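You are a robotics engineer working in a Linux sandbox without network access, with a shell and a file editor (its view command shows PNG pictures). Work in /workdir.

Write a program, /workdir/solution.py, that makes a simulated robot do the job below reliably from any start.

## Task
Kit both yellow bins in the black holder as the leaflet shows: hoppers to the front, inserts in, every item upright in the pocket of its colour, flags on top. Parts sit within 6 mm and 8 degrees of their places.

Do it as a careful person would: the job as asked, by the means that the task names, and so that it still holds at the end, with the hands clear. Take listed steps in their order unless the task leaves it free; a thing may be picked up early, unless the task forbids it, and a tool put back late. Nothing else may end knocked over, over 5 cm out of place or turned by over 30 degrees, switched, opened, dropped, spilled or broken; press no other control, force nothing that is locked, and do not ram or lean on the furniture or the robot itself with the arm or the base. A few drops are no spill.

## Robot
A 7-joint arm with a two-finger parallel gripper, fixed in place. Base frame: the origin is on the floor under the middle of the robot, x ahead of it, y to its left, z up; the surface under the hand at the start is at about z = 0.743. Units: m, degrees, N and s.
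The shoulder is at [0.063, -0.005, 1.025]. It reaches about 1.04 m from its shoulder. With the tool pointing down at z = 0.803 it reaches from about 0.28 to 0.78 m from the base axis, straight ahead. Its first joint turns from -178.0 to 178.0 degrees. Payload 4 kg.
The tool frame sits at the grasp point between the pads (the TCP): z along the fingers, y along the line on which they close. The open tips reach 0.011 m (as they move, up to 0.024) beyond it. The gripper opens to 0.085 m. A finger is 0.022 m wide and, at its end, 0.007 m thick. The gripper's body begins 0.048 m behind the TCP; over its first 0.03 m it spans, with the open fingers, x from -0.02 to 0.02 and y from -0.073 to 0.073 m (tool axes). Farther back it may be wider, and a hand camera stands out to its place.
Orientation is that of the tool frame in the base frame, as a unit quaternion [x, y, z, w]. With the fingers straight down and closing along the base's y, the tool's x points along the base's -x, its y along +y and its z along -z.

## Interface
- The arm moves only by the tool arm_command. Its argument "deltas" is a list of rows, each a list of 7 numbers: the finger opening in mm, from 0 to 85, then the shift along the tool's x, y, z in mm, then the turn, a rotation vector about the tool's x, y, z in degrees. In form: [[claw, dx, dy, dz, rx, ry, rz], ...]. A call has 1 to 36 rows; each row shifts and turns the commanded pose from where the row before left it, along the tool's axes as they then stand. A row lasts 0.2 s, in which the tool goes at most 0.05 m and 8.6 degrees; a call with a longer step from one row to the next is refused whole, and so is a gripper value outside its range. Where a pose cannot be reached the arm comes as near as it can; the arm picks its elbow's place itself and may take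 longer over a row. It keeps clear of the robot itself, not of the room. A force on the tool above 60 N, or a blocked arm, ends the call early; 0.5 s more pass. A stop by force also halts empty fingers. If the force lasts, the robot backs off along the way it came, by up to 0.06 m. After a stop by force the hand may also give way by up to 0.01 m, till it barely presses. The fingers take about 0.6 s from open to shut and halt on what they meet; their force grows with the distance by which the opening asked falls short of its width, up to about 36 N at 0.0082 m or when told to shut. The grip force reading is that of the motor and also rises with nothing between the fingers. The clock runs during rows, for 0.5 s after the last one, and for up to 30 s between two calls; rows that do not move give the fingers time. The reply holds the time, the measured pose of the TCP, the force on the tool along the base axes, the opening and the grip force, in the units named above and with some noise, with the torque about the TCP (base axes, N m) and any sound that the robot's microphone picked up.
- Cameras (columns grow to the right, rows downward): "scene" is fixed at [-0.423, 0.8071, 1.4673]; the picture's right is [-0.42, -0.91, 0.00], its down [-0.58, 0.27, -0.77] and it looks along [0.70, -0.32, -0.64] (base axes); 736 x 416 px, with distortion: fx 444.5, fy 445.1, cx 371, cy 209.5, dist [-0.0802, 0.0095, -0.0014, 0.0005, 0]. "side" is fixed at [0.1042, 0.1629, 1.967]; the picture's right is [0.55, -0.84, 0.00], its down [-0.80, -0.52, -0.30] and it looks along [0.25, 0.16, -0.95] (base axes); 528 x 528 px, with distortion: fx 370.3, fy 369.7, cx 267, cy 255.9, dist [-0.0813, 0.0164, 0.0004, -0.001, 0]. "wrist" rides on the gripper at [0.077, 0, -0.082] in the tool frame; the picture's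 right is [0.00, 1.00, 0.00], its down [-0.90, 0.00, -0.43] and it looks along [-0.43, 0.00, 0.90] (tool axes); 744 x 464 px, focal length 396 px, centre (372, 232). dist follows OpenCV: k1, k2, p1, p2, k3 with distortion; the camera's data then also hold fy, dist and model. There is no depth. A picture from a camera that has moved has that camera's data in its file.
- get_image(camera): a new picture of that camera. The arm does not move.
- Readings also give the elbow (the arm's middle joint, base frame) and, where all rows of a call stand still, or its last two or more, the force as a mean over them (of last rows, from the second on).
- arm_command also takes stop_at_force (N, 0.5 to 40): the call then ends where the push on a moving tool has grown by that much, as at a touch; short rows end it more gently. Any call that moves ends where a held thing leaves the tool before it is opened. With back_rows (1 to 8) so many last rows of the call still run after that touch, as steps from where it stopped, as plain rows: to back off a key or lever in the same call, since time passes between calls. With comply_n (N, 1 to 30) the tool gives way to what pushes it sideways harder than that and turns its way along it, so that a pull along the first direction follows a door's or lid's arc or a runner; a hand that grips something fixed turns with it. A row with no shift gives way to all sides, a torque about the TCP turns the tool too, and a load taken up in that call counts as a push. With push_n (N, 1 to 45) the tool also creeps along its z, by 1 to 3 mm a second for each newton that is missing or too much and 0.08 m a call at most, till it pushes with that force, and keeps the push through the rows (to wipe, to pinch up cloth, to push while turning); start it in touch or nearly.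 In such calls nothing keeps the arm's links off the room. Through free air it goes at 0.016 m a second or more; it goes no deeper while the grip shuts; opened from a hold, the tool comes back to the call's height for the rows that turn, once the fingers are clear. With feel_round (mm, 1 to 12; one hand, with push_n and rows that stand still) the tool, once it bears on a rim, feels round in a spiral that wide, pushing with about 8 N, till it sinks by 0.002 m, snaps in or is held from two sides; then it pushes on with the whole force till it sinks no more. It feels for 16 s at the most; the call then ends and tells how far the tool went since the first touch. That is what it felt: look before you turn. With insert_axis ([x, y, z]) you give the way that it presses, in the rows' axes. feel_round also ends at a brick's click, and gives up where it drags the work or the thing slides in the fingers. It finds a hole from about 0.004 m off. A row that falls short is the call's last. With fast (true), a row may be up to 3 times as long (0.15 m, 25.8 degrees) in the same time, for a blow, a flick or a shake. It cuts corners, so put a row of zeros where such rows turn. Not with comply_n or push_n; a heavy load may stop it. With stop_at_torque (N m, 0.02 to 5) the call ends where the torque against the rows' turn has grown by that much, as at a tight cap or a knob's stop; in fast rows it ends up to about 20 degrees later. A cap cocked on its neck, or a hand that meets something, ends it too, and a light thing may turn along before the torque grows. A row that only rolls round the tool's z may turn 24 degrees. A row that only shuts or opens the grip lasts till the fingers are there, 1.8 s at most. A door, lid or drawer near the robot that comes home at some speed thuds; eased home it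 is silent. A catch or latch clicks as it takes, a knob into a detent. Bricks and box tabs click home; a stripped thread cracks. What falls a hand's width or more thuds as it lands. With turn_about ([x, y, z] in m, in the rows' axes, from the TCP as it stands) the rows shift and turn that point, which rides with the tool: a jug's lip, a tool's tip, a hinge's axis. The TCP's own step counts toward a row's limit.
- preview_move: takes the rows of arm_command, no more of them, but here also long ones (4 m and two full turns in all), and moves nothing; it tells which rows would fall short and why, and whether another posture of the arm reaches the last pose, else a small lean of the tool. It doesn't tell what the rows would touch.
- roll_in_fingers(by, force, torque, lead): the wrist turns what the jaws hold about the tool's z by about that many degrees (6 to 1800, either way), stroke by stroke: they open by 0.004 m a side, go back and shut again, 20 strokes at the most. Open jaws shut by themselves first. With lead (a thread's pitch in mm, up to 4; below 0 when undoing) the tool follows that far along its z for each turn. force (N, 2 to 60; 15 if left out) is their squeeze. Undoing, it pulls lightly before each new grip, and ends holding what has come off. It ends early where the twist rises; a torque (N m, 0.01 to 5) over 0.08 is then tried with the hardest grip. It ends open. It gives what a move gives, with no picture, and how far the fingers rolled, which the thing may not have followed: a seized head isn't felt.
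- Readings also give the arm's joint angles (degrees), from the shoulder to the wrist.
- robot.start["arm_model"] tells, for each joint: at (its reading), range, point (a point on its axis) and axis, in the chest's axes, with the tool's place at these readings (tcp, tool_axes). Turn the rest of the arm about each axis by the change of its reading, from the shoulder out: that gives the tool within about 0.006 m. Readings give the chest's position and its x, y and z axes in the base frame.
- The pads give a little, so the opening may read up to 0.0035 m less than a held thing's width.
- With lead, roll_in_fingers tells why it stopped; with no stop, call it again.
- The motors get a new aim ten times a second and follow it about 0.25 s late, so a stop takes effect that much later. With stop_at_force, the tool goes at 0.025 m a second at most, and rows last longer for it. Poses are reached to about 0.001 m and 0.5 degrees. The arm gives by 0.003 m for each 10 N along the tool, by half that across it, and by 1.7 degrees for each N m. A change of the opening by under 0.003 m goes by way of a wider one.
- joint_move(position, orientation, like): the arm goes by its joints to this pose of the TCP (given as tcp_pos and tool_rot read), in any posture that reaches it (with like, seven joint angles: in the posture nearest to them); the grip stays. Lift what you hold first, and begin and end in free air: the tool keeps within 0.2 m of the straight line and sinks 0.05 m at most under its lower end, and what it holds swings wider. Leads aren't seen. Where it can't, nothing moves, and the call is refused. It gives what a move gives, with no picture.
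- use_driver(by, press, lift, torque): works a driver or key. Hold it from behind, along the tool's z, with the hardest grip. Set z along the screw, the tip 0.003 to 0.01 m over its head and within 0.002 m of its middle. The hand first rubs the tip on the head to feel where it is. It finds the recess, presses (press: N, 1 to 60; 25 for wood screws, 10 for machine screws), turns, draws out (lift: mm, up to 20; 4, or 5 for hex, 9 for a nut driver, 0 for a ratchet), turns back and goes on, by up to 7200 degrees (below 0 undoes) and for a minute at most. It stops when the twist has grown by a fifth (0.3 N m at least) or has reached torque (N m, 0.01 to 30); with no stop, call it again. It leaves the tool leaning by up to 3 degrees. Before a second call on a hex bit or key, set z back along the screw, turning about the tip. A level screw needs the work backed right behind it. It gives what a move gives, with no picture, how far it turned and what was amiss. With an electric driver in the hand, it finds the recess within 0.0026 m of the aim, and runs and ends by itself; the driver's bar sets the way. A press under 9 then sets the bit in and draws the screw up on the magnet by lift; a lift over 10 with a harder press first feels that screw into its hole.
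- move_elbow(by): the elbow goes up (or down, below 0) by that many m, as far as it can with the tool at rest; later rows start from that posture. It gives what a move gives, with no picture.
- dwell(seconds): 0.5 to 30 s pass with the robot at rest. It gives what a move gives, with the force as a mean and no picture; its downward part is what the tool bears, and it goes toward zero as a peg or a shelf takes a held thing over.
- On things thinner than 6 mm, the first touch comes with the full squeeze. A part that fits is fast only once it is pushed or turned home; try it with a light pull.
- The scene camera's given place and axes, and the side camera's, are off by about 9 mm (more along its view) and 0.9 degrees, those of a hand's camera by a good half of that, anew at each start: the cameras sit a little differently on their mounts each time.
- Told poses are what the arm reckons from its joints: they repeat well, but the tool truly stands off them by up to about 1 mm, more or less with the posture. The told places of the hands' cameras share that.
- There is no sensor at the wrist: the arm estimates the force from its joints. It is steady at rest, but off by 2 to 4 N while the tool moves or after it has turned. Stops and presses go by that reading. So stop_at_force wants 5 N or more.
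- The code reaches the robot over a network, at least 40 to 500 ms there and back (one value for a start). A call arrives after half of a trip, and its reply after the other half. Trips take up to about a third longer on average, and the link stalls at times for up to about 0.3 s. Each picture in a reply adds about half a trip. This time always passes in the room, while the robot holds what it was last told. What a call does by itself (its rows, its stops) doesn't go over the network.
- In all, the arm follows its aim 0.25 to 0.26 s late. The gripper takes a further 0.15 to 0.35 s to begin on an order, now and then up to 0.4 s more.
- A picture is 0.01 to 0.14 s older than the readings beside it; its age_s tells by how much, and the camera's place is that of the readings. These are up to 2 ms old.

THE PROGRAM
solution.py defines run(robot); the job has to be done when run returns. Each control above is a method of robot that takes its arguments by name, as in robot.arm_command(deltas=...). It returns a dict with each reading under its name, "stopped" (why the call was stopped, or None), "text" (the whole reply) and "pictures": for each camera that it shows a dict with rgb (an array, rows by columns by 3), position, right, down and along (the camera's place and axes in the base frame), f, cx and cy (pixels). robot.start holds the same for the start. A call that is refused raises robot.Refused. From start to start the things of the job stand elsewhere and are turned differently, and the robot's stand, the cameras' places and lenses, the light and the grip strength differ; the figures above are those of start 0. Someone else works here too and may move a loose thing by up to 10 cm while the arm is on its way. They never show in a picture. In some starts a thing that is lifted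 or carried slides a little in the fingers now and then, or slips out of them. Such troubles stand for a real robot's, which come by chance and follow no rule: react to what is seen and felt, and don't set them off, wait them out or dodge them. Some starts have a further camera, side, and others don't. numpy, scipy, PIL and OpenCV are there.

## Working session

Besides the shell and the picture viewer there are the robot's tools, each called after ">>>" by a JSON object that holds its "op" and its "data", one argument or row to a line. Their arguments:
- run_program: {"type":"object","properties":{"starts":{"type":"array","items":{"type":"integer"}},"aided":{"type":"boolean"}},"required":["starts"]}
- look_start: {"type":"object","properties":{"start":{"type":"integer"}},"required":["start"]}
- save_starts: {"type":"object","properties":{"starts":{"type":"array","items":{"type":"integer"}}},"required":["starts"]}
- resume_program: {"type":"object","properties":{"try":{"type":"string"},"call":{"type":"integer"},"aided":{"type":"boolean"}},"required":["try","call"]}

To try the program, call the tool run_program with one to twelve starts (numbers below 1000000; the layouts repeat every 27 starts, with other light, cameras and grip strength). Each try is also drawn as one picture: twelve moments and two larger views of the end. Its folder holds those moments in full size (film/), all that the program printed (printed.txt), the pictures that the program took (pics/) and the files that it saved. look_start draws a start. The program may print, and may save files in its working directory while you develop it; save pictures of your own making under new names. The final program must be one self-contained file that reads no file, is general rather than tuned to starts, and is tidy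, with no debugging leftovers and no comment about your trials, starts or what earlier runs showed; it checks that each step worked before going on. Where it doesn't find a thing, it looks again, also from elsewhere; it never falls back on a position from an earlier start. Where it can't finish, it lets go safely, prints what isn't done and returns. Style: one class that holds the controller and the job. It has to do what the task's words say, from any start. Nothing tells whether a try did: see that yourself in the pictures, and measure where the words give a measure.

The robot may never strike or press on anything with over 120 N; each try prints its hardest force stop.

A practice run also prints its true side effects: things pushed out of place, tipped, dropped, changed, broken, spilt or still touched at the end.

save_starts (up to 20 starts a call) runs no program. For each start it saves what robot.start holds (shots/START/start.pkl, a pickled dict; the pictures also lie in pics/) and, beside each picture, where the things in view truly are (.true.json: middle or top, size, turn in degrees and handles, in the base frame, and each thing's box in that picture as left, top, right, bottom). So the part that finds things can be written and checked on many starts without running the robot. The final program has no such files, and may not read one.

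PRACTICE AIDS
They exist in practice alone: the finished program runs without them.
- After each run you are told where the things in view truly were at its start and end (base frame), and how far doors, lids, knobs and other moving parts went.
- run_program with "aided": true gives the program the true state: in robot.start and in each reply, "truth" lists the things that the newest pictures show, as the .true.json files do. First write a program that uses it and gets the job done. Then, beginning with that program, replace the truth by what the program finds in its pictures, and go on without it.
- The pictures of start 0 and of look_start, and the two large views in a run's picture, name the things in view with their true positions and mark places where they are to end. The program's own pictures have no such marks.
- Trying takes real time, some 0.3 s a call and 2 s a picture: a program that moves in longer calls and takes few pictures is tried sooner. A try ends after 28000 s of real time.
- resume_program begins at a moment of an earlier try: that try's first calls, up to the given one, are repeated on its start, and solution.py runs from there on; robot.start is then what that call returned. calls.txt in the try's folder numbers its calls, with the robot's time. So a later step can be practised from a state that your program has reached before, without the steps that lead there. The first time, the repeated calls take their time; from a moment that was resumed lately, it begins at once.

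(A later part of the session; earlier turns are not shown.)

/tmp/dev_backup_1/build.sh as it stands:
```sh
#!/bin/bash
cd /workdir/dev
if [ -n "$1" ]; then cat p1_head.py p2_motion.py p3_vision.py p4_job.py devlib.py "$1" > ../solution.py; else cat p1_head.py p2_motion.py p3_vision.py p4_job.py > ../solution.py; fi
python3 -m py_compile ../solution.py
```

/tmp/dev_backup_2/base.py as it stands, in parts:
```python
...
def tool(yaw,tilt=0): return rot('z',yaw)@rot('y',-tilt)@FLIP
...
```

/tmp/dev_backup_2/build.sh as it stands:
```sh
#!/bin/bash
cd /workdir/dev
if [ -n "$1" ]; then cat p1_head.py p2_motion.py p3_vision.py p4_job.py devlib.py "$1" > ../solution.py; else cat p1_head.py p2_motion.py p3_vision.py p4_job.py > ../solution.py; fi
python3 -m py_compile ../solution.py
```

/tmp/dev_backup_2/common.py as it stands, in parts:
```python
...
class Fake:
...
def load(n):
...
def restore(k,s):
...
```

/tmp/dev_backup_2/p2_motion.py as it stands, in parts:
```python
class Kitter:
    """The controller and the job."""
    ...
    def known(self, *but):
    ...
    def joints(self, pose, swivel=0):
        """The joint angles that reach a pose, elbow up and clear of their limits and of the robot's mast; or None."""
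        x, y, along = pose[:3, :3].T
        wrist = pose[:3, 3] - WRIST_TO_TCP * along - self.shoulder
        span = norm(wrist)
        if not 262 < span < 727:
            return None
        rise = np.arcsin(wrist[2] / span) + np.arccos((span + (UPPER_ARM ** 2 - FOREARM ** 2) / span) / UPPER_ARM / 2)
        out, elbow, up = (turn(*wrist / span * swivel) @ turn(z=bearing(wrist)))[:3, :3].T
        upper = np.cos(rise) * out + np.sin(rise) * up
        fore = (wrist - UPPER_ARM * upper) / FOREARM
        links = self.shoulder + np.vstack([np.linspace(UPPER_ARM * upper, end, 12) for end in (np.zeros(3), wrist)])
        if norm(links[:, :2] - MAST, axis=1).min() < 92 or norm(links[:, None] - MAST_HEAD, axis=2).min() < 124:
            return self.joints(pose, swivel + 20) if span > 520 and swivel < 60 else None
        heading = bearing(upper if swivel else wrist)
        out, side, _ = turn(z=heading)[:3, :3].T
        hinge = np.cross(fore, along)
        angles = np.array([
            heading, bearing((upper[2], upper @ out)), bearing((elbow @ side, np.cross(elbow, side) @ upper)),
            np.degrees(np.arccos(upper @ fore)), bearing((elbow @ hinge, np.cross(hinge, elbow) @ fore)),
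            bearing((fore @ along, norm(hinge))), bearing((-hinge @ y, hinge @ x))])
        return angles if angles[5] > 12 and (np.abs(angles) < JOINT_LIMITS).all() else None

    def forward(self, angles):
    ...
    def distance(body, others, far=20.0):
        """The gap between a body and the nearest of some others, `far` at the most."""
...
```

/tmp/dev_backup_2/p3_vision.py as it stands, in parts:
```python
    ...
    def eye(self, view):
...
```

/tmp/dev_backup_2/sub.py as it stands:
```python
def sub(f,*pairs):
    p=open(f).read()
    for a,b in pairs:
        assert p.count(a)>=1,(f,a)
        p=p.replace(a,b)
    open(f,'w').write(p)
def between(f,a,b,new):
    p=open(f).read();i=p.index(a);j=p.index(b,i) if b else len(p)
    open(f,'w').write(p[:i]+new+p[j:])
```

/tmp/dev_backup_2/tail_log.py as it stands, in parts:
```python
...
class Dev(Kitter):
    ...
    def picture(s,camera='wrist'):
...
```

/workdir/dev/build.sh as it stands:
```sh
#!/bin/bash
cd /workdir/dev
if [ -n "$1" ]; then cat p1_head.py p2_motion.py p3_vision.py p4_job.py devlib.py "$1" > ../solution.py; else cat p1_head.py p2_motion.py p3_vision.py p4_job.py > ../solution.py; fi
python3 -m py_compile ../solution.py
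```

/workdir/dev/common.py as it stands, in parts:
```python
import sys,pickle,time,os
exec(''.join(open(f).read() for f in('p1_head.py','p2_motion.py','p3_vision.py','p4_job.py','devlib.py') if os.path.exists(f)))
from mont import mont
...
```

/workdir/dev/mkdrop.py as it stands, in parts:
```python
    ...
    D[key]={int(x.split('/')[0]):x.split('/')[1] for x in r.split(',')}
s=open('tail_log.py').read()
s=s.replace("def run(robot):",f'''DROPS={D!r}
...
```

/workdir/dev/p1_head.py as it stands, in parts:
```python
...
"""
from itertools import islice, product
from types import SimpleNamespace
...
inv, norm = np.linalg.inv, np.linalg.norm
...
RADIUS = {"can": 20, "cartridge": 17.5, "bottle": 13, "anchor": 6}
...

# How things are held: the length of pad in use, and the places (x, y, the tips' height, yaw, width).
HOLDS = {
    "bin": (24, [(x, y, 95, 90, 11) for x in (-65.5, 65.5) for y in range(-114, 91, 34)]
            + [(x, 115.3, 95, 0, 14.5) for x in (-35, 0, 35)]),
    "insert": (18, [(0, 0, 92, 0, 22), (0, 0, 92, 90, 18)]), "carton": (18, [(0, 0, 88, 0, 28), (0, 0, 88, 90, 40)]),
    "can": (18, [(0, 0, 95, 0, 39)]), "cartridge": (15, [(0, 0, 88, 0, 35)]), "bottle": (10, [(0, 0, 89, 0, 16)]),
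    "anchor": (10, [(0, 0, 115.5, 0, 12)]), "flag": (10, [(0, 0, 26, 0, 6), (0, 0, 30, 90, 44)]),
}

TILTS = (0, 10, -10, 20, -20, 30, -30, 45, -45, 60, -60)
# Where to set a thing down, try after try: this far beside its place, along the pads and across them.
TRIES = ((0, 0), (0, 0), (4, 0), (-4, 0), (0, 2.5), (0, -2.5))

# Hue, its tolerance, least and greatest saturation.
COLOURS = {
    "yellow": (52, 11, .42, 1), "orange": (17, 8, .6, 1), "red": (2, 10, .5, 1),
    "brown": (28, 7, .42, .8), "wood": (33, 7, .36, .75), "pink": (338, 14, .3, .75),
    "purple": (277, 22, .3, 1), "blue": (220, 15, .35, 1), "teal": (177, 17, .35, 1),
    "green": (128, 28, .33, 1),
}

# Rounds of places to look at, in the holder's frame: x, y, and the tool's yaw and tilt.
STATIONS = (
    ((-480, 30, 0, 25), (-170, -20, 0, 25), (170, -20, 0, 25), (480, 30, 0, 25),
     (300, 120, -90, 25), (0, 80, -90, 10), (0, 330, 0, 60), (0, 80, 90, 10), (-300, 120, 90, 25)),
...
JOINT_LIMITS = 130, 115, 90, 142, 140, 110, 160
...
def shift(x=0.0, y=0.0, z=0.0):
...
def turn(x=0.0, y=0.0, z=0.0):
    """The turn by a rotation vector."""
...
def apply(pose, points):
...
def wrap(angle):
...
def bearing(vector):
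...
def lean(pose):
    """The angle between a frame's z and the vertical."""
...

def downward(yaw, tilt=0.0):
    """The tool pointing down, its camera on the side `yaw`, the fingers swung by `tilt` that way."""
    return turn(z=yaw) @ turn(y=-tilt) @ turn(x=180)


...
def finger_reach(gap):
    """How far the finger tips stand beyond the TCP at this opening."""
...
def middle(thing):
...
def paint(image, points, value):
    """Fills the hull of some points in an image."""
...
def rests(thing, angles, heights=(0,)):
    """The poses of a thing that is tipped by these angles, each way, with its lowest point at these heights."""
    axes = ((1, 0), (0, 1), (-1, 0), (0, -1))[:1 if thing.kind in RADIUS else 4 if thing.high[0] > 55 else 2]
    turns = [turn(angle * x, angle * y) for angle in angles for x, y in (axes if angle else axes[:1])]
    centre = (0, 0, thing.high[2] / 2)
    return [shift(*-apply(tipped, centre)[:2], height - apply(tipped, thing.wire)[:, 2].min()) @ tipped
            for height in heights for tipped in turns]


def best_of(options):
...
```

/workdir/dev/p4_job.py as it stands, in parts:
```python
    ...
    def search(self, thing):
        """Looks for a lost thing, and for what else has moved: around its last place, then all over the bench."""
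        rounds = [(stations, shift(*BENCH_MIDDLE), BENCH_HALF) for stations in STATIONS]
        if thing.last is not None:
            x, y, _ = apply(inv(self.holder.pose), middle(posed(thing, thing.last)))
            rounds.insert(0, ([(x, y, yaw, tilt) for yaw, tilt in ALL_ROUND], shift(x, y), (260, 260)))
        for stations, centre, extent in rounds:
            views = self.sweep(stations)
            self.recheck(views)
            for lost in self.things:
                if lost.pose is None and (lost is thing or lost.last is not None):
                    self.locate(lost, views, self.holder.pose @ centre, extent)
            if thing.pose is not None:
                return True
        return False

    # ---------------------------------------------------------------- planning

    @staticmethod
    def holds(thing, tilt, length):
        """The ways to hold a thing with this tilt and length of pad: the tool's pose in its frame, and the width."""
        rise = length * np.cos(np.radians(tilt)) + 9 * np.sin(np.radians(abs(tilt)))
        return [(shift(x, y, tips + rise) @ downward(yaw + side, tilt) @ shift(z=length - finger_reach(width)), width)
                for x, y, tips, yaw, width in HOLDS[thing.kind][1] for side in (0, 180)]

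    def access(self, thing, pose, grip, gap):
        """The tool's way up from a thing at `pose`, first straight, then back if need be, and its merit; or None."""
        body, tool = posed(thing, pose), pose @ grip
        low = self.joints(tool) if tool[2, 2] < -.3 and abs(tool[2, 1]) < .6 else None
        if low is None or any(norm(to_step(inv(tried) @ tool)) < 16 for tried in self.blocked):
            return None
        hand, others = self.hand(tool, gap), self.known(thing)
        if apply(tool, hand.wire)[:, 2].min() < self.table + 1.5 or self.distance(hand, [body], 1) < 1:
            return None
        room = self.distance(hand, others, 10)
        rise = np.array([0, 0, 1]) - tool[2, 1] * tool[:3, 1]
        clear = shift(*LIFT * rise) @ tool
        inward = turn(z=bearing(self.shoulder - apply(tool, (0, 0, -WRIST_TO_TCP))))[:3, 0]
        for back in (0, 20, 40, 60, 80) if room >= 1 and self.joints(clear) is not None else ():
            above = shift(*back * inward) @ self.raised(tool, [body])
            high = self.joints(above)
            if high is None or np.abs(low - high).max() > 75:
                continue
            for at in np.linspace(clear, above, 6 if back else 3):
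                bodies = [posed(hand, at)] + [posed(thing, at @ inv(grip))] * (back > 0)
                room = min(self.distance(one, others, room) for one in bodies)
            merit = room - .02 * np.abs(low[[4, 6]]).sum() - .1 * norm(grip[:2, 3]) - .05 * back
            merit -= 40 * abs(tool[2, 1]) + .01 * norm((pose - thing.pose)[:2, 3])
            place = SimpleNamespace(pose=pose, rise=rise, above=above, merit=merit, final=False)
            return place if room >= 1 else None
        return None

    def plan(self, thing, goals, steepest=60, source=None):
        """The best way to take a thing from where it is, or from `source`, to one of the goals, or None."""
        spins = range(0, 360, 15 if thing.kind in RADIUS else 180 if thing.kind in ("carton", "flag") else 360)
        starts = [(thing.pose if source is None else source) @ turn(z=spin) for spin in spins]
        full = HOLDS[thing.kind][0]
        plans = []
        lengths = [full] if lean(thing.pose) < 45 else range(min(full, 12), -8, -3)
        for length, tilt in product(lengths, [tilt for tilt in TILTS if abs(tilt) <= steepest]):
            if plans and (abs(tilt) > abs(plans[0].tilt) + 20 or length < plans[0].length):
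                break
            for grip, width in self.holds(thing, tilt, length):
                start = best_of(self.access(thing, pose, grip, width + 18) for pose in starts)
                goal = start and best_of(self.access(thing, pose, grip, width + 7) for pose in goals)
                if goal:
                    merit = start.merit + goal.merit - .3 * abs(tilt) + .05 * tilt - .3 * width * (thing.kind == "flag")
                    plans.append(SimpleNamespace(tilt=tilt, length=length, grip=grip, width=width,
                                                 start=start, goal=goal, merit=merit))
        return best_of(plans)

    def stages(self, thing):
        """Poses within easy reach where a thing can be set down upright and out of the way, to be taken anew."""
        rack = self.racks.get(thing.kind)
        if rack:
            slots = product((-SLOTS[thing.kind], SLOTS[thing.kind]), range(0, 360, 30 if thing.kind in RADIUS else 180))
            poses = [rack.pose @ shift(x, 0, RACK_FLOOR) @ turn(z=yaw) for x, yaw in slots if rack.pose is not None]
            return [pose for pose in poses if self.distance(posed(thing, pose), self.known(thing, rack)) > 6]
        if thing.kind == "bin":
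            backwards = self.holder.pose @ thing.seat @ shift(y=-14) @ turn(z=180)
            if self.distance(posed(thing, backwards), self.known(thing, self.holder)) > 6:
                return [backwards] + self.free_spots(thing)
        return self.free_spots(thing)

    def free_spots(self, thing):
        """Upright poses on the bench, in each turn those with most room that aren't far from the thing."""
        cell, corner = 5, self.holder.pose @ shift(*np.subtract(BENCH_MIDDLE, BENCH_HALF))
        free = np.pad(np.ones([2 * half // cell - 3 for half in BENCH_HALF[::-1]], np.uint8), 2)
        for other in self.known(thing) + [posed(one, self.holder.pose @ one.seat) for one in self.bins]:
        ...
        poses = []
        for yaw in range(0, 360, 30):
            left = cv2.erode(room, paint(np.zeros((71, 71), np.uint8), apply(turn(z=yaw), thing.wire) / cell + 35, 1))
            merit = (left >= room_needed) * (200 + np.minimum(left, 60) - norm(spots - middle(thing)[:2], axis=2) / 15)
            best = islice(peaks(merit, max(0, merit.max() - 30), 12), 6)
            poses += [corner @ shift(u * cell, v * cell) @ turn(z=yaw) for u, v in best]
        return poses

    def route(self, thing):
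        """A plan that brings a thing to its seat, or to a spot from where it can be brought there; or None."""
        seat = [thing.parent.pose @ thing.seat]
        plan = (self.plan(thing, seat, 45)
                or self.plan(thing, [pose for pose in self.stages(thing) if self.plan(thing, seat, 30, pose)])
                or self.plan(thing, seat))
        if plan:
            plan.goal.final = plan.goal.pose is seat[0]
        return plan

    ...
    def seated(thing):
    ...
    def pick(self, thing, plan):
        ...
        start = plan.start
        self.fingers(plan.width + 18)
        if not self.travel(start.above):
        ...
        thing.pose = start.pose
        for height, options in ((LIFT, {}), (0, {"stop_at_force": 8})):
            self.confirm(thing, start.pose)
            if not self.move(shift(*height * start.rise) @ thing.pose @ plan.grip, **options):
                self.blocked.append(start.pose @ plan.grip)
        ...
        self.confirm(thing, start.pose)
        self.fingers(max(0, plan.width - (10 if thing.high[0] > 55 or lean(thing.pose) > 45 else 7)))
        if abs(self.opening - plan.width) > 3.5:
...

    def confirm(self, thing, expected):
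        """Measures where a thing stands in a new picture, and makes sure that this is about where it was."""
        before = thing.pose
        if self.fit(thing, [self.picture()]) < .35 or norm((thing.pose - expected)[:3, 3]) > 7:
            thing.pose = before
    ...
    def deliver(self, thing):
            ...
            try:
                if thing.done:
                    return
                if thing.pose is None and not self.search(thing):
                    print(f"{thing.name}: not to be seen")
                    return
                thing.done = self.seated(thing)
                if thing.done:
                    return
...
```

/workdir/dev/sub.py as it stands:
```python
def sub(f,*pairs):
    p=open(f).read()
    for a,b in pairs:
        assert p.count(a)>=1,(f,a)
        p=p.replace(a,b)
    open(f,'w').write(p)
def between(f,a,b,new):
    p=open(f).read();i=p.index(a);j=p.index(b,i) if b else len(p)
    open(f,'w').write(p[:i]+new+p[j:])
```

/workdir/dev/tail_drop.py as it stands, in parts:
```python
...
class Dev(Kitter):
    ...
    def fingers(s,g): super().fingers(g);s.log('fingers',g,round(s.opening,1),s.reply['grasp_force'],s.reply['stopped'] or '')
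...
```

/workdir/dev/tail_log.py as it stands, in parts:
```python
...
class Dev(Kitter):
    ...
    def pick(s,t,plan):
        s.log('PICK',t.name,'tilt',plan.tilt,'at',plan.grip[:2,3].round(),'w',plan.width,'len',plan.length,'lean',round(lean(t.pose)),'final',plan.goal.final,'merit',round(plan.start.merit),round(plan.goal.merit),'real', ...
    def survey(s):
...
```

View /workdir/dev/m.png

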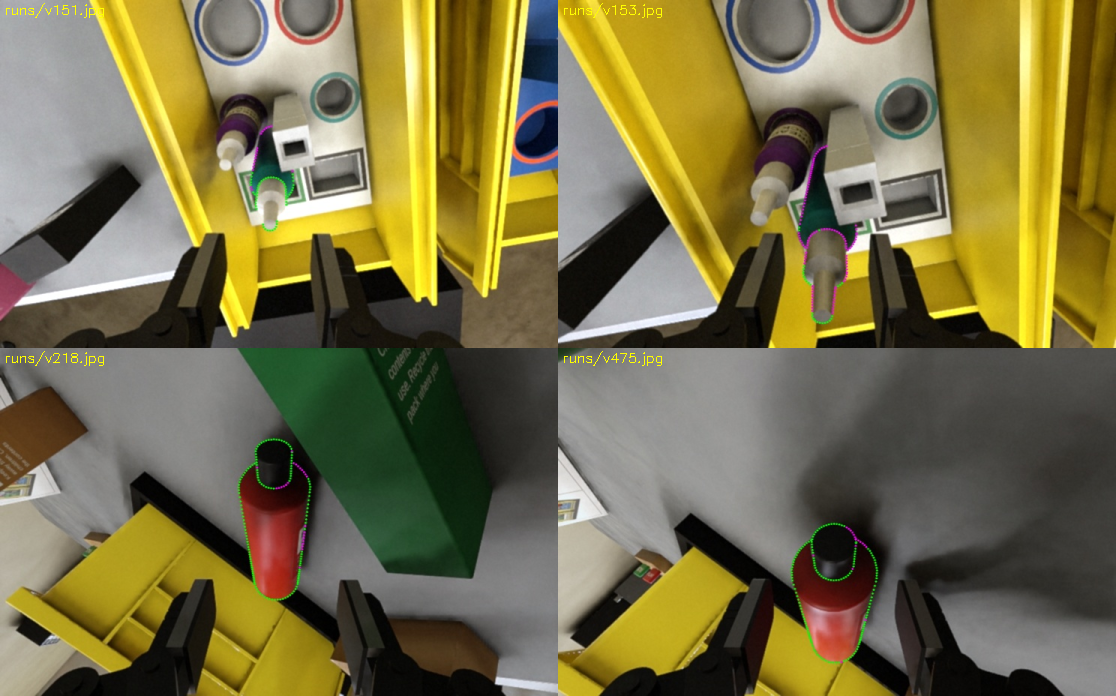

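```bash
cd /workdir/dev; python3 - <<'E'
from sub import *
between('p1_head.py','# How things are held','# Where to set a thing down','''# How things are held: the length of pad in use, and the places (x, y, the tips' height, yaw, width).
HOLDS = {
    "bin": (24, [(x, y, 95, 90, 11) for x in (-65.5, 65.5) for y in range(-114, 91, 34)]
            + [(x, 115.3, 95, 0, 14.5) for x in (-35, 0, 35)]),
    "insert": (18, [(0, 0, 92, 0, 22), (0, 0, 92, 90, 18)]),
    "carton": (18, [(0, 0, 88, 0, 28), (0, 0, 88, 90, 40)]),
    "can": (18, [(0, 0, 95, 0, 39)]),
    "cartridge": (15, [(0, 0, 88, 0, 35)]),
    "bottle": (10, [(0, 0, 89, 0, 16)]),
    "anchor": (10, [(0, 0, 115.5, 0, 12)]),
    "flag": (10, [(0, 0, 26, 0, 6), (0, 0, 30, 90, 44)]),
}
TILTS = (0, 10, 20, 30, 45, 60)
# The same for things that have fallen over. The pads then reach past the thing's axis by one of the depths.
LYING_HOLDS = {
    "carton": [(0, 0, z, yaw, width) for z in (80, 45, 10) for yaw, width in ((0, 28), (90, 40))],
    "can": [(0, 0, z, 0, 39) for z in (85, 50, 15)],
    "cartridge": [(0, 0, z, 0, 35) for z in (85, 50, 15)],
    "bottle": [(0, 0, z, 0, 25.5) for z in (58, 35, 10)],
    "anchor": [(0, 0, z, 0, 12) for z in (66, 45, 15)],
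    "flag": [(0, 0, z, 90, 44) for z in (20, 25)],
}
LYING_TILTS, DEPTHS = (30, 45, 60, 70, 90, 110, 130), (12, 7, 2.5)
''')
sub('p1_head.py',("axes = ((1, 0), (0, 1), (-1, 0), (0, -1))","axes = ((0, 1), (1, 0), (0, -1), (-1, 0))"),
('def downward(','''def lies(thing):
    return thing.kind in LYING_HOLDS and lean(thing.pose) > 45


def downward('''))
sub('p2_motion.py',("""        return angles if angles[5] > 12 and (np.abs(angles) < JOINT_LIMITS).all() else None
""","""        if abs(angles[4]) > 100:
            angles[4:] = wrap(angles[4:] * (1, -1, 1) + (180, 0, 180))
        locked = abs(angles[5]) < 12 and abs(angles[4]) > 50
        return angles if not locked and (np.abs(angles) < JOINT_LIMITS).all() else None
"""))
between('p4_job.py','    @staticmethod\n    def holds(','    def access(','''    @staticmethod
    def holds(thing, tilt, depth):
        """The ways to hold a thing with this tilt to its axis: the tool's pose in its frame, and the width."""
        length, places = HOLDS[thing.kind]
        sine, cosine = np.sin(np.radians(abs(tilt))), np.cos(np.radians(tilt))
        if lies(thing):
            length, places = (depth - 5 * abs(cosine) - 6 * (1 - sine)) / sine, LYING_HOLDS[thing.kind]
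        return [(shift(x, y, tips + length * cosine + 9 * sine) @ downward(yaw + side, tilt)
                 @ shift(z=length - finger_reach(width)), width)
                for x, y, tips, yaw, width in places for side in (0, 180)]

''')
between('p4_job.py','    def plan(self','    def stages(','''    def plans(self, thing, goals, steepest=180, source=None):
        """Yields ways to take a thing from where it is, or from `source`, to one of the goals; upright holds first."""
        spins = range(0, 360, 15 if thing.kind in RADIUS else 180 if thing.kind in ("carton", "flag") else 360)
        starts = [(thing.pose if source is None else source) @ turn(z=spin) for spin in spins]
        depths, tilts = (DEPTHS, LYING_TILTS) if lies(thing) else (DEPTHS[:1], TILTS)
        for depth, tilt in product(depths, sorted({s * t for t in tilts for s in (1, -1) if t <= steepest}, key=abs)):
            for grip, width in self.holds(thing, tilt, depth):
                start = best_of(self.access(thing, pose, grip, width + 18) for pose in starts)
                goal = start and best_of(self.access(thing, pose, grip, width + 7) for pose in goals)
                if goal:
                    merit = start.merit + goal.merit - .3 * abs(tilt) + .05 * tilt - .3 * width * (thing.kind == "flag")
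                    yield SimpleNamespace(tilt=tilt, depth=depth, grip=grip, width=width, start=start, goal=goal,
                                          merit=merit)

    def plan(self, thing, goals, steepest=180):
        """The best of the first ways to take a thing to one of the goals, or None."""
        ways = self.plans(thing, goals, steepest)
        first = next(ways, None)
        return best_of([first, *takewhile(
            lambda way: way.depth == first.depth and abs(way.tilt) <= abs(first.tilt) + 20, ways)])

''')
sub('p4_job.py',("def free_spots(self, thing):","def free_spots(self, thing, rest=np.eye(4)):"),
('"""Upright poses on the bench, in each','"""Resting poses on the bench, in each'),
("""            left = cv2.erode(room, paint(np.zeros((71, 71), np.uint8), apply(turn(z=yaw), thing.wire) / cell + 35, 1))
""","""            turned = turn(z=yaw) @ rest
            left = cv2.erode(room, paint(np.zeros((71, 71), np.uint8), apply(turned, thing.wire) / cell + 35, 1))
"""),("v * cell) @ turn(z=yaw) for u, v in best]","v * cell) @ turned for u, v in best]"),
("or lean(thing.pose) > 45 else 7","or lies(thing) else 7"))
between('p4_job.py','        plan = (self.plan(thing, seat, 45)','        if plan:\n            plan.goal.final','''        plan = self.plan(thing, seat, 45)
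        if not plan:
            stages = [pose for pose in self.stages(thing) if any(self.plans(upright(thing), seat, 30, pose))]
            plan = self.plan(thing, stages) or self.plan(thing, seat)
            for rest in rests(thing, (90,)) if lies(thing) else ():
                for pose in () if plan else self.free_spots(thing, rest):
                    if not plan and any(self.plans(thing, stages + seat, 70, pose)):
                        plan = self.plan(thing, [pose])
''')
sub('p1_head.py',("import islice, product","import islice, product, takewhile"))
E
grep -n "known(thing" p4_job.py | head
```

```text
124:        hand, others = self.hand(tool, gap), self.known(thing)
172:            return [pose for pose in poses if self.distance(posed(thing, pose), self.known(thing, rack)) > 6]
175:            if self.distance(posed(thing, backwards), self.known(thing, self.holder)) > 6:
183:        for other in self.known(thing) + [posed(one, self.holder.pose @ one.seat) for one in self.bins]:
```

```bash
cd /workdir/dev; python3 - <<'E'
from sub import *
sub('p1_head.py',("def lies(thing):\n    return thing.kind in LYING_HOLDS and lean(thing.pose) > 45","def lies(thing, pose):\n    return thing.kind in LYING_HOLDS and lean(pose) > 45"))
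sub('p4_job.py',("        if lies(thing):\n            length, places = (depth","        if depth:\n            length, places = (depth"),
("if lies(thing) else (DEPTHS[:1], TILTS)","if lies(thing, starts[0]) else ((0,), TILTS)"),
("or lies(thing) else 7","or plan.depth else 7"),("upright(thing)","thing"),("if lies(thing) else ()","if lies(thing, thing.pose) else ()"),
("""                if thing.done:
                    return
                if thing.pose is None and not self.search(thing):
                    print(f"{thing.name}: not to be seen")
                    return
                thing.done = self.seated(thing)
""","""                for one in self.things:
                    if one.pose is None and (one is thing or one.last is not None):
                        self.search(one)
                if thing.pose is None:
                    print(f"{thing.name}: not to be seen")
                    return
                thing.done = thing.done or self.seated(thing)
"""),
("""            if thing.pose is not None:
                return True
        return False
""","""            if thing.pose is not None:
                return
        thing.last = None
"""),
("""            self.confirm(thing, start.pose)
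            if not self.move""","""            self.confirm(thing, start.pose, .35)
            if not self.move"""),
("""        self.confirm(thing, start.pose)
        self.fingers""","""        self.confirm(thing, start.pose, .15)
        self.fingers"""),
("def confirm(self, thing, expected):","def confirm(self, thing, expected, least):"),("[self.picture()]) < .35 or","[self.picture()]) < least or"))
sub('tail_log.py',("'len',plan.length","'depth',plan.depth,'z',round(plan.grip[2,3])"))
E
cat > t11.py <<'E'
from common import *
def chain(k,t):
    out=[];t0=time.time()
    for _ in range(5):
        p=k.route(t)
        if not p: out.append('NONE');break
        t.pose=p.goal.pose;out.append(f"t{p.tilt}d{p.depth}z{p.grip[2,3]:.0f}"+('' if p.goal.final else f"->{'LIE' if lean(t.pose)>45 else 'UP'}"))
        if p.goal.final: break
    return out+[f'{time.time()-t0:.0f}s']
if __name__=='__main__':
  for run in sys.argv[1:]:
    k=Kitter(Fake(0));restore(k,pickle.load(open(f'../runs/{run}/end.pkl','rb')))
    for t in k.parts:
        if t.done: continue
        if t.pose is None: print(run,t.name,'lost');continue
        print(run,t.name,'mid',apply(inv(k.holder.pose),middle(t)).round(),'lean',round(lean(t.pose)),'axis',round(bearing((inv(k.holder.pose)@t.pose)[:2,2])),*chain(k,t),flush=True)
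E
python3 t11.py 016_start5 016_start9 016_start10 016_start1
```

```text
016_start5 purple bottle mid [319. -68.  13.] lean 90 axis -133 t60d2.5z78->UP t0d0z113 11s
016_start5 blue can mid [-288.   -3.   20.] lean 90 axis -35 t60d12z34->UP t0d0z117 9s
016_start5 steel anchor mid [296. -70.  12.] lean 90 axis -128 t70d7z62->UP t0d0z139 4s
016_start5 red flag mid [-191.  140.    3.] lean 90 axis 101 NONE 11s
016_start9 black carton mid [-251.  -52.   20.] lean 90 axis 8 t-70d12z26->LIE t60d12z29->UP t0d0z111 7s
016_start9 green flag mid [ 39. 270.   3.] lean 90 axis 154 NONE 9s
016_start10 steel anchor mid [ 200. -110.   12.] lean 90 axis -157 NONE 74s
016_start10 orange can mid [-209.  295.   20.] lean 90 axis 103 t110d12z16->LIE t45d12z107->UP t0d0z117 26s
016_start1 brown carton mid [ 504. -116.   20.] lean 90 axis -20 t90d12z54->LIE t70d12z26->UP t0d0z111 4s
```

```bash
cd /workdir/dev; python3 - <<'E'
from sub import *
sub('p4_job.py',(" - .1 * norm(grip[:2, 3]) - .05 * back\n            merit -= 40 *"," - .1 * norm(tool[:2, 3] - middle(body)[:2])\n            merit -= .05 * back + 40 *"))
E
cat > t12.py <<'E'
# Monte Carlo of lying items: t12.py seed count [kind]
from t11 import *
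from collections import Counter
def case(seed,kind=None):
    rng=np.random.default_rng(seed);n=rng.integers(27);k=Kitter(Fake(0));restore(k,pickle.load(open(f'layouts/{n}.pkl','rb')))
    while True:
        i=rng.integers(4,18);t=k.parts[i]
        if kind in(None,t.kind) and t.pose is not None: break
    for p in k.parts[:i]: p.pose=p.parent.pose@p.seat;p.done=True
    o=t.pose[:2,3].copy()
    while True:
        R=rests(t,(90,));r=R[-1] if t.kind=='flag' else R[rng.integers(len(R))];yaw=rng.uniform(0,360)
        t.pose=shift(*o+rng.normal(0,35,2),k.table)@turn(z=yaw)@r
        t.pose=shift(*t.pose[:3,2]*t.high[2]*.6)@t.pose
        if k.distance(t,k.known(t))>0 and apply(inv(k.holder.pose),middle(t))[1]>-175: return k,t,n
def reasons(k,t):
    C=Counter()
    for d in DEPTHS:
      for tilt in [s*x for x in LYING_TILTS for s in(1,-1)]:
        for g,w in k.holds(t,tilt,d):
            for sp in range(0, 360, 15 if t.kind in RADIUS else 180):
                p=t.pose@turn(z=sp);tool=p@g
                if tool[2,2]<-.3 and abs(tool[2,1])<.3: C[why(k,t,p,g,w+18)]+=1
    return dict(C)
if __name__=='__main__':
  for seed in range(int(sys.argv[1]),int(sys.argv[1])+int(sys.argv[2])):
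    k,t,n=case(seed,(sys.argv[3:]or[None])[0]);m=apply(inv(k.holder.pose),middle(t)).round();a=round(bearing((inv(k.holder.pose)@t.pose)[:2,2]));c=chain(k,t)
    print(seed,n,t.name,m[:2],a,*c,reasons(k,t) if 'NONE' in c else '',flush=True)
E
export OMP_NUM_THREADS=1; (timeout 500 python3 t12.py 0 40 > l1.txt &); timeout 500 python3 t12.py 100 40 > l2.txt; sleep 5; cat l1.txt l2.txt | wc -l; grep -h NONE l1.txt l2.txt; cat l1.txt l2.txt | grep -v NONE | cut -d' ' -f4- | sed -E 's/\[.*\] -?[0-9]+//' | sort | head -70
```

```text
52
3 21 teal bottle [-323.  -69.] 130 NONE 84s {'J': 364, 'black carton': 144, 'table': 206, 'blue can': 38, 'white cartridge': 4}
9 11 red flag [-202.  135.] -74 NONE 13s {'J': 102, 'table': 44, 'black holder': 22}
13 24 red flag [-302.  262.] 141 NONE 6s {'J': 120, 'table': 32, 'wood flag rack': 16}
20 24 blue can [-109.  185.] -149 NONE 168s {'table': 118, 'black holder': 36, 'self': 16, 'yellow bin': 360, 'J': 212, 'up': 6, 'white leaflet': 6, 'wood flag rack': 2}
22 20 black carton [-327.  349.] 41 NONE 31s {'J': 252}
103 14 green carton [153. 228.] 179 NONE 54s {'J': 212, 'white leaflet': 36, 'white cartridge': 2, 'up': 2}
106 14 green flag [-314.  188.] 72 NONE 9s {'J': 96, 'table': 48, 'wood flag rack': 24}
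110 16 green flag [-350.  228.] 140 NONE 7s {'J': 120, 'table': 32, 'wood flag rack': 16}
119 11 green flag [-227.  144.] -39 NONE 26s {'table': 100, 'J': 24, 'wood flag rack': 38, 'black holder': 6}
anchor  t110d7z45->LIE t-70d2.5z83->UP t0d0z139 12s 
anchor  t70d7z62->UP t0d0z139 3s 
anchor  t70d7z83->UP t0d0z139 3s 
anchor  t90d2.5z75->LIE t70d2.5z62->UP t0d0z139 7s 
bottle  t60d12z55->UP t0d0z113 11s 
bottle  t70d12z51->UP t0d0z113 12s 
bottle  t70d2.5z26->UP t0d0z113 8s 
bottle  t90d2.5z67->LIE t45d12z33->UP t0d0z113 23s 
can  t-45d12z72->UP t0d0z117 10s 
can  t-45d2.5z37->UP t0d0z117 12s 
can  t70d12z101->UP t0d0z117 17s 
can  t70d12z101->UP t0d0z117 7s 
can  t70d12z31->UP t0d0z117 7s 
can  t70d12z66->UP t0d0z117 10s 
can  t70d12z66->UP t0d0z117 8s 
carton  t-110d12z10->LIE t60d12z64->UP t0d0z111 7s 
carton  t-70d12z61->LIE t-30d12z104->UP t0d0z111 58s 
carton  t-90d12z54->LIE t60d12z29->UP t0d0z111 8s 
carton  t-90d12z54->LIE t70d12z61->UP t0d0z111 103s 
carton  t-90d12z89->LIE t45d12z67->UP t0d0z111 48s 
carton  t110d12z45->LIE t45d12z68->UP t0d0z111 9s 
carton  t110d12z80->LIE t60d12z29->UP t0d0z111 6s 
carton  t110d12z80->LIE t60d12z29->UP t0d0z111 7s 
carton  t110d7z81->LIE t60d12z64->UP t0d0z111 39s 
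carton  t45d12z102->UP t0d0z111 2s 
carton  t45d12z68->UP t0d0z111 4s 
carton  t45d12z68->UP t0d0z111 4s 
carton  t45d12z68->UP t0d0z111 4s 
carton  t45d12z68->UP t0d0z111 6s 
carton  t60d12z64->UP t0d0z111 3s 
carton  t60d12z64->UP t0d0z111 3s 
cartridge  t-110d7z16->LIE t60d12z34->UP t0d0z111 23s 
cartridge  t-45d7z37->UP t0d0z111 11s 
cartridge  t45d12z107 0s 
cartridge  t60d12z104->UP t0d0z111 10s 
cartridge  t70d7z31->UP t0d0z111 10s 
cartridge  t70d7z66->UP t0d0z111 11s 
cartridge  t90d7z59->LIE t70d12z31->UP t0d0z111 37s 
flag  t110d2.5z21->LIE t60d2.5z44->UP t0d0z50 2s 
flag  t110d2.5z26->LIE t-30d2.5z48 1s 
flag  t45d2.5z47 0s 
flag  t70d2.5z41->UP t20d0z52 1s 
flag  t90d2.5z29->LIE t-30d2.5z48 1s 
```

```bash
cd /workdir/dev; python3 - <<'E'
from sub import *
between('p4_job.py','            for rest in rests(thing, (90,)) if lies','        if plan:\n            plan.goal.final','''            if not plan and lies(thing, thing.pose):
                spots = [pose for rest in rests(thing, (90,)) for pose in self.free_spots(thing, rest)[::2]]
                plan = self.plan(thing, [pose for pose in spots if any(self.plans(thing, stages + seat, 60, pose))])
''')
sub('p4_job.py',("""        return [(shift(x, y, tips + length * cosine + 9 * sine) @ downward(yaw + side, tilt)
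                 @ shift(z=length - finger_reach(width)), width)
                for x, y, tips, yaw, width in places for side in (0, 180)]
""","""        holds = [(shift(x, y, tips + length * cosine + 9 * sine) @ downward(yaw + side, tilt)
                  @ shift(z=length - finger_reach(width)), width)
                 for x, y, tips, yaw, width in places for side in (0, 180)]
        if depth and thing.kind == "flag":
            holds += [(shift(z=21) @ turn(y=90) @ shift(z=-31) @ grip, 40) for grip, _ in holds]
        return holds
"""),
("""                start = best_of(self.access(thing, pose, grip, width + 18) for pose in starts)
""","""                gap = width + (10 if depth else 18)
                start = best_of(self.access(thing, pose, grip, gap) for pose in starts)
"""),("width=width, start=start, goal=goal,\n                                          merit=merit)","width=width, gap=gap,\n                                          start=start, goal=goal, merit=merit)"),
("self.fingers(plan.width + 18)","self.fingers(plan.gap)"))
sub('t12.py',("w+18","w+10"))
E
export OMP_NUM_THREADS=1; (for s in 3 9 13 20; do python3 t12.py $s 1; done > l1.txt &); for s in 103 106 110 119; do python3 t12.py $s 1; done; python3 t11.py 016_start5 016_start9 016_start10 | grep -E "flag|anchor"; cat l1.txt; python3 t10.py 0 1 2 14 21
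```

```text
103 14 green carton [153. 228.] 179 NONE 14s {'J': 212, 'white leaflet': 26, 'white cartridge': 8, 'up': 6}
106 14 green flag [-314.  188.] 72 NONE 12s {'J': 168, 'table': 144, 'wood flag rack': 24}
110 16 green flag [-350.  228.] 140 NONE 10s {'J': 240, 'table': 80, 'wood flag rack': 16}
119 11 green flag [-227.  144.] -39 NONE 16s {'table': 224, 'J': 72, 'black holder': 4, 'wood flag rack': 34, 'yellow bin': 2}
016_start5 steel anchor mid [296. -70.  12.] lean 90 axis -128 NONE 16s
016_start5 red flag mid [-191.  140.    3.] lean 90 axis 101 NONE 11s
016_start9 green flag mid [ 39. 270.   3.] lean 90 axis 154 NONE 12s
016_start10 steel anchor mid [ 200. -110.   12.] lean 90 axis -157 NONE 17s
3 21 teal bottle [-323.  -69.] 130 NONE 24s {'J': 364, 'black carton': 136, 'table': 214, 'blue can': 38, 'white cartridge': 4}
9 11 red flag [-202.  135.] -74 NONE 17s {'J': 114, 'table': 204, 'black holder': 18}
13 24 red flag [-302.  262.] 141 NONE 13s {'J': 254, 'table': 66, 'wood flag rack': 16}
20 24 blue can [-109.  185.] -149 NONE 28s {'table': 162, 'yellow bin': 348, 'self': 16, 'J': 212, 'up': 6, 'black holder': 8, 'white leaflet': 4}
0 0(-65,-12) -20(65,-12) 0 0 0 0 0 0 0 [black carton->[-310.   65.]]30 0 0 0 0 0 0 0 0w6 20w6 34 s
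1 0(65,-12) 20(-65,-11) 0 0 0 0 0 0 0 0 0 0 0 20 0 0 0w6 0w6 25 s
2 0(65,-12) [red cartridge->[ 20. 175.]]0 45(0,115) 0 0 0 0 0 0 0 0 0 0 0 0 0 0 0w6 0w6 49 s
14 0(65,-12) 20(-65,-11) 0 10 0 0 0 0 10 10 0 0 0 20 0 0 0w44 0w6 22 s
21 0(65,-12) [yellow bin->[ 86. -11.]]30(34,115) 0(-65,-12) 0 10 0 0 0 0 10 0 0 0 0 0 0 0 0w44 0w6 32 s
```

```bash
cd /workdir/dev; python3 mkdrop.py 5:4/l,7/l,11/l,17/l 12:6/l,8/l,16/l 9:5/m,9/m,13/l 10:10/l,13/m,14/l && ./build.sh tail_drop.py
```

```text
(no output)
```

>>> {"op": "run_program", "data": {
  "starts": [5,12,9,10,1],
  "aided": true
}}

```text
start 5: the program ran to its end; ended at 2623 s after 957 calls; force stops 0; side effects: none; picture: runs/017_start5/film.png
truly, at the start (base frame, m): pocket insert middle [0.296, 0.481, 0.802], turned 45.0 degrees; kit bin middle [0.08, 0.606, 0.803], turned 149.0 degrees; chain spray can middle [0.321, 0.308, 0.804], turned -95.0 degrees; grease cartridge middle [0.576, 0.028, 0.806], turned 161.0 degrees; threadlocker bottle middle [0.689, -0.069, 0.801], turned -46.0 degrees; oil bottle middle [0.176, 0.321, 0.801], turned -44.0 degrees; sensor carton middle [0.642, -0.039, 0.799], turned -44.0 degrees; fuse carton middle [0.174, 0.395, 0.799], turned -26.0 degrees; kit flag middle [0.415, 0.507, 0.767], turned -42.0 degrees; pocket insert middle [0.77, -0.008, 0.802], turned 49.0 degrees; kit bin middle [0.948, -0.13, 0.803], turned -46.0 degrees; safety pin carton middle [0.72, -0.107, 0.799], turned -128.0 degrees; shim carton middle [0.252, 0.339, 0.799], turned -59.0 degrees; floor anchor middle [0.55, -0.048, 0.811], turned -52.0 degrees; floor anchor middle [0.587, -0.094, 0.811], turned -49.0 degrees; resin cartridge middle [0.216, 0.272, 0.806],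 turned -146.0 degrees
truly, at the end (base frame, m): pocket insert middle [0.427, 0.266, 0.812], turned -45.0 degrees; kit bin middle [0.418, 0.257, 0.809], turned 135.0 degrees; chain spray can middle [0.454, 0.333, 0.818], turned 124.0 degrees; grease cartridge middle [0.494, 0.293, 0.82], turned 158.0 degrees; threadlocker bottle middle [0.401, 0.293, 0.815], turned -56.0 degrees; oil bottle middle [0.453, 0.24, 0.815], turned -173.0 degrees; sensor carton middle [0.361, 0.24, 0.813], turned -45.0 degrees; fuse carton middle [0.401, 0.2, 0.813], turned 135.0 degrees; kit flag middle [0.427, 0.266, 0.88], turned 135.0 degrees; pocket insert middle [0.546, 0.143, 0.812], turned -45.0 degrees; kit bin middle [0.537, 0.134, 0.809], turned 135.0 degrees; safety pin carton middle [0.573, 0.21, 0.813], turned 135.0 degrees; shim carton middle [0.613, 0.169, 0.813], turned 134.0 degrees; floor anchor middle [0.514, -0.027, 0.75], turned 105.0 degrees; floor anchor middle [0.52, 0.169, 0.819], turned -87.0 degrees; resin cartridge middle [0.48, 0.116, 0.82], turned 107.0 degrees
blue insert: slipped out of the fingers
purple bottle: slipped out of the fingers
blue can: slipped out of the fingers
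blue can: not where it was
blue can: not where it was
blue can: not where it was
blue can: not where it was
blue can: not where it was
blue can: not where it was
blue can: not where it was
green carton: slipped out of the fingers
steel anchor: not where it was
steel anchor: slipped out of the fingers
steel anchor: no way to take it
pink carton: slipped out of the fingers
purple bottle: slipped out of the fingers
blue can: not where it was
blue can: no way to take it
steel anchor: no way to take it
blue can: no way to take it
steel anchor: no way to take it
green flag: slipped out of the fingers
green flag: not where it was
green flag: no way to take it
Not done: blue can, steel anchor, green flag

start 12: the program ran to its end; ended at 1346 s after 573 calls; force stops 0; side effects: none; picture: runs/017_start12/film.png
truly, at the start (base frame, m): pocket insert middle [0.294, 0.549, 0.802], turned 45.0 degrees; kit bin middle [0.136, 0.672, 0.803], turned 136.0 degrees; chain spray can middle [0.29, 0.353, 0.804], turned -31.0 degrees; grease cartridge middle [0.615, 0.085, 0.806], turned -61.0 degrees; threadlocker bottle middle [0.649, -0.091, 0.801], turned -38.0 degrees; oil bottle middle [0.231, 0.428, 0.801], turned -72.0 degrees; sensor carton middle [0.669, 0.013, 0.799], turned -43.0 degrees; fuse carton middle [0.359, 0.698, 0.799], turned -32.0 degrees; kit flag middle [0.45, 0.561, 0.767], turned -78.0 degrees; pocket insert middle [0.738, 0.099, 0.802], turned 47.0 degrees; kit bin middle [0.922, -0.063, 0.803], turned -57.0 degrees; safety pin carton middle [0.71, -0.039, 0.799], turned -60.0 degrees; shim carton middle [0.18, 0.454, 0.799], turned -141.0 degrees; floor anchor middle [0.575, 0.023, 0.811], turned -67.0 degrees; floor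 anchor middle [0.6, -0.032, 0.811], turned -64.0 degrees; resin cartridge middle [0.218, 0.295, 0.806], turned -166.0 degrees
truly, at the end (base frame, m): pocket insert middle [0.424, 0.337, 0.812], turned -45.0 degrees; kit bin middle [0.417, 0.327, 0.809], turned 135.0 degrees; chain spray can middle [0.45, 0.404, 0.818], turned -30.0 degrees; grease cartridge middle [0.491, 0.365, 0.82], turned -135.0 degrees; threadlocker bottle middle [0.397, 0.364, 0.815], turned 116.0 degrees; oil bottle middle [0.45, 0.312, 0.815], turned 139.0 degrees; sensor carton middle [0.358, 0.311, 0.813], turned -45.0 degrees; fuse carton middle [0.399, 0.271, 0.813], turned -45.0 degrees; kit flag middle [0.5, 0.497, 0.743], turned -175.0 degrees; pocket insert middle [0.546, 0.215, 0.812], turned -45.0 degrees; kit bin middle [0.538, 0.205, 0.809], turned 135.0 degrees; safety pin carton middle [0.574, 0.282, 0.813], turned -45.0 degrees; shim carton middle [0.613, 0.243, 0.813], turned 135.0 degrees; floor anchor middle [0.52, 0.241, 0.819], turned -111.0 degrees; floor anchor middle [0.573, 0.189, 0.819], turned -103.0 degrees; resin cartridge middle [0.481, 0.188, 0.82], turned 102.0 degrees
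red cartridge: slipped out of the fingers
green carton: slipped out of the fingers
red flag: slipped out of the fingers
red flag: no way to take it
red flag: no way to take it
red flag: no way to take it
Not done: red flag

start 9: the program ran to its end; ended at 1232 s after 568 calls; force stops 0; side effects: none; picture: runs/017_start9/film.png
truly, at the start (base frame, m): pocket insert middle [0.497, 0.249, 0.802], turned 4.0 degrees; kit bin middle [0.411, 0.517, 0.803], turned 89.0 degrees; chain spray can middle [0.78, 0.268, 0.804], turned 105.0 degrees; grease cartridge middle [0.618, -0.08, 0.806], turned 15.0 degrees; threadlocker bottle middle [0.294, -0.295, 0.801], turned -93.0 degrees; oil bottle middle [0.367, 0.162, 0.801], turned -72.0 degrees; sensor carton middle [0.592, -0.267, 0.799], turned -79.0 degrees; fuse carton middle [0.389, 0.225, 0.799], turned -73.0 degrees; kit flag middle [0.663, 0.137, 0.767], turned -67.0 degrees; pocket insert middle [0.491, -0.348, 0.802], turned 4.0 degrees; kit bin middle [0.43, -0.599, 0.803], turned -109.0 degrees; safety pin carton middle [0.366, -0.423, 0.799], turned -76.0 degrees; shim carton middle [0.303, 0.391, 0.799], turned -144.0 degrees; floor anchor middle [0.359, -0.295, 0.811], turned -90.0 degrees; floor anchor middle [0.36, -0.355, 0.811], turned -87.0 degrees; resin cartridge middle [0.308, 0.142, 0.806], turned -40.0 degrees
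truly, at the end (base frame, m): pocket insert middle [0.437, 0.035, 0.812], turned -90.0 degrees; kit bin middle [0.426, 0.036, 0.809], turned 90.0 degrees; chain spray can middle [0.503, 0.064, 0.818], turned 179.0 degrees; grease cartridge middle [0.503, 0.008, 0.82], turned 113.0 degrees; threadlocker bottle middle [0.437, 0.071, 0.815], turned 51.0 degrees; oil bottle middle [0.438, -0.002, 0.815], turned -105.0 degrees; sensor carton middle [0.371, 0.063, 0.813], turned 90.0 degrees; fuse carton middle [0.371, 0.006, 0.813], turned 90.0 degrees; kit flag middle [0.437, 0.034, 0.88], turned 90.0 degrees; pocket insert middle [0.436, -0.135, 0.812], turned -90.0 degrees; kit bin middle [0.424, -0.136, 0.809], turned 90.0 degrees; safety pin carton middle [0.502, -0.108, 0.813], turned -90.0 degrees; shim carton middle [0.502, -0.164, 0.813], turned 90.0 degrees; floor anchor middle [0.437, -0.172, 0.819], turned -140.0 degrees; floor anchor middle [0.436, -0.098, 0.819], turned -116.0 degrees; resin cartridge middle [0.369, -0.107, 0.82], turned 140.0 degrees
yellow bin: not where it was
teal bottle: slipped out of the fingers
black carton: slipped out of the fingers
orange can: slipped out of the fingers
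Both kits are complete.

start 10: the program ran to its end; ended at 2457 s after 919 calls; force stops 0; side effects: none; picture: runs/017_start10/film.png
truly, at the start (base frame, m): pocket insert middle [0.528, 0.236, 0.802], turned -4.0 degrees; kit bin middle [0.46, 0.439, 0.803], turned 86.0 degrees; chain spray can middle [0.327, -0.104, 0.804], turned -91.0 degrees; grease cartridge middle [0.446, -0.313, 0.806], turned 46.0 degrees; threadlocker bottle middle [0.383, -0.459, 0.801], turned -84.0 degrees; oil bottle middle [0.356, 0.116, 0.801], turned -96.0 degrees; sensor carton middle [0.445, -0.387, 0.799], turned -65.0 degrees; fuse carton middle [0.424, 0.247, 0.799], turned -45.0 degrees; kit flag middle [0.645, 0.112, 0.767], turned -97.0 degrees; pocket insert middle [0.556, -0.408, 0.802], turned -5.0 degrees; kit bin middle [0.556, -0.656, 0.803], turned -73.0 degrees; safety pin carton middle [0.369, -0.553, 0.799], turned -103.0 degrees; shim carton middle [0.392, 0.311, 0.799], turned 126.0 degrees; floor anchor middle [0.356, -0.329, 0.811], turned -71.0 degrees; floor anchor middle [0.377, -0.386, 0.811], turned -68.0 degrees; resin cartridge middle [0.422, 0.127, 0.806], turned -92.0 degrees
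truly, at the end (base frame, m): pocket insert middle [0.488, -0.012, 0.812], turned -90.0 degrees; kit bin middle [0.476, -0.013, 0.809], turned 90.0 degrees; chain spray can middle [0.555, 0.017, 0.818], turned -9.0 degrees; grease cartridge middle [0.555, -0.039, 0.82], turned 11.0 degrees; threadlocker bottle middle [0.489, 0.026, 0.815], turned 68.0 degrees; oil bottle middle [0.489, -0.048, 0.815], turned 169.0 degrees; sensor carton middle [0.423, 0.018, 0.813], turned 90.0 degrees; fuse carton middle [0.422, -0.04, 0.813], turned -90.0 degrees; kit flag middle [0.488, -0.011, 0.88], turned 90.0 degrees; pocket insert middle [0.487, -0.184, 0.812], turned -90.0 degrees; kit bin middle [0.476, -0.185, 0.809], turned 90.0 degrees; safety pin carton middle [0.553, -0.156, 0.813], turned -90.0 degrees; shim carton middle [0.554, -0.211, 0.813], turned -90.0 degrees; floor anchor middle [0.487, -0.221, 0.819], turned -135.0 degrees; floor anchor middle [0.451, -0.343, 0.75], turned -69.0 degrees; resin cartridge middle [0.422, -0.156, 0.82], turned 158.0 degrees
white insert: not where it was
steel anchor: slipped out of the fingers
steel anchor: not where it was
steel anchor: not where it was
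orange can: slipped out of the fingers
brown carton: slipped out of the fingers
steel anchor: not where it was
steel anchor: not where it was
steel anchor: not where it was
steel anchor: not where it was
steel anchor: not gripped as meant
steel anchor: not gripped as meant
steel anchor: not gripped as meant
steel anchor: not where it was
steel anchor: not gripped as meant
steel anchor: not gripped as meant
steel anchor: not where it was
steel anchor: not gripped as meant
steel anchor: not gripped as meant
steel anchor: not gripped as meant
steel anchor: not where it was
steel anchor: not where it was
steel anchor: not gripped as meant
steel anchor: not gripped as meant
Not done: steel anchor

start 1: the program ran to its end; ended at 833 s after 390 calls; force stops 0; side effects: none; picture: runs/017_start1/film.png
truly, at the start (base frame, m): pocket insert middle [0.547, 0.196, 0.802], turned -3.0 degrees; kit bin middle [0.564, 0.456, 0.803], turned 85.0 degrees; chain spray can middle [0.437, 0.118, 0.804], turned -158.0 degrees; grease cartridge middle [0.435, -0.331, 0.806], turned -110.0 degrees; threadlocker bottle middle [0.414, -0.461, 0.801], turned -87.0 degrees; oil bottle middle [0.368, 0.19, 0.801], turned -89.0 degrees; sensor carton middle [0.657, -0.259, 0.799], turned 31.0 degrees; fuse carton middle [0.442, 0.203, 0.799], turned -144.0 degrees; kit flag middle [0.673, 0.169, 0.767], turned -117.0 degrees; pocket insert middle [0.539, -0.428, 0.802], turned -3.0 degrees; kit bin middle [0.489, -0.671, 0.803], turned 98.0 degrees; safety pin carton middle [0.382, -0.516, 0.799], turned -75.0 degrees; shim carton middle [0.361, 0.241, 0.799], turned 143.0 degrees; floor anchor middle [0.373, -0.321, 0.811], turned -99.0 degrees; floor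 anchor middle [0.365, -0.381, 0.811], turned -96.0 degrees; resin cartridge middle [0.359, 0.137, 0.806], turned 15.0 degrees
truly, at the end (base frame, m): pocket insert middle [0.486, -0.015, 0.812], turned -90.0 degrees; kit bin middle [0.475, -0.015, 0.809], turned 90.0 degrees; chain spray can middle [0.553, 0.013, 0.818], turned -111.0 degrees; grease cartridge middle [0.552, -0.043, 0.82], turned -157.0 degrees; threadlocker bottle middle [0.486, 0.022, 0.815], turned 84.0 degrees; oil bottle middle [0.486, -0.051, 0.815], turned 123.0 degrees; sensor carton middle [0.421, 0.013, 0.813], turned 89.0 degrees; fuse carton middle [0.42, -0.044, 0.813], turned 90.0 degrees; kit flag middle [0.487, -0.015, 0.88], turned 90.0 degrees; pocket insert middle [0.487, -0.188, 0.812], turned -91.0 degrees; kit bin middle [0.476, -0.187, 0.809], turned 90.0 degrees; safety pin carton middle [0.553, -0.162, 0.813], turned -91.0 degrees; shim carton middle [0.552, -0.218, 0.813], turned 90.0 degrees; floor anchor middle [0.487, -0.152, 0.819], turned -145.0 degrees; floor anchor middle [0.486, -0.225, 0.819], turned -142.0 degrees; resin cartridge middle [0.422, -0.16, 0.82], turned -99.0 degrees
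Both kits are complete.
```

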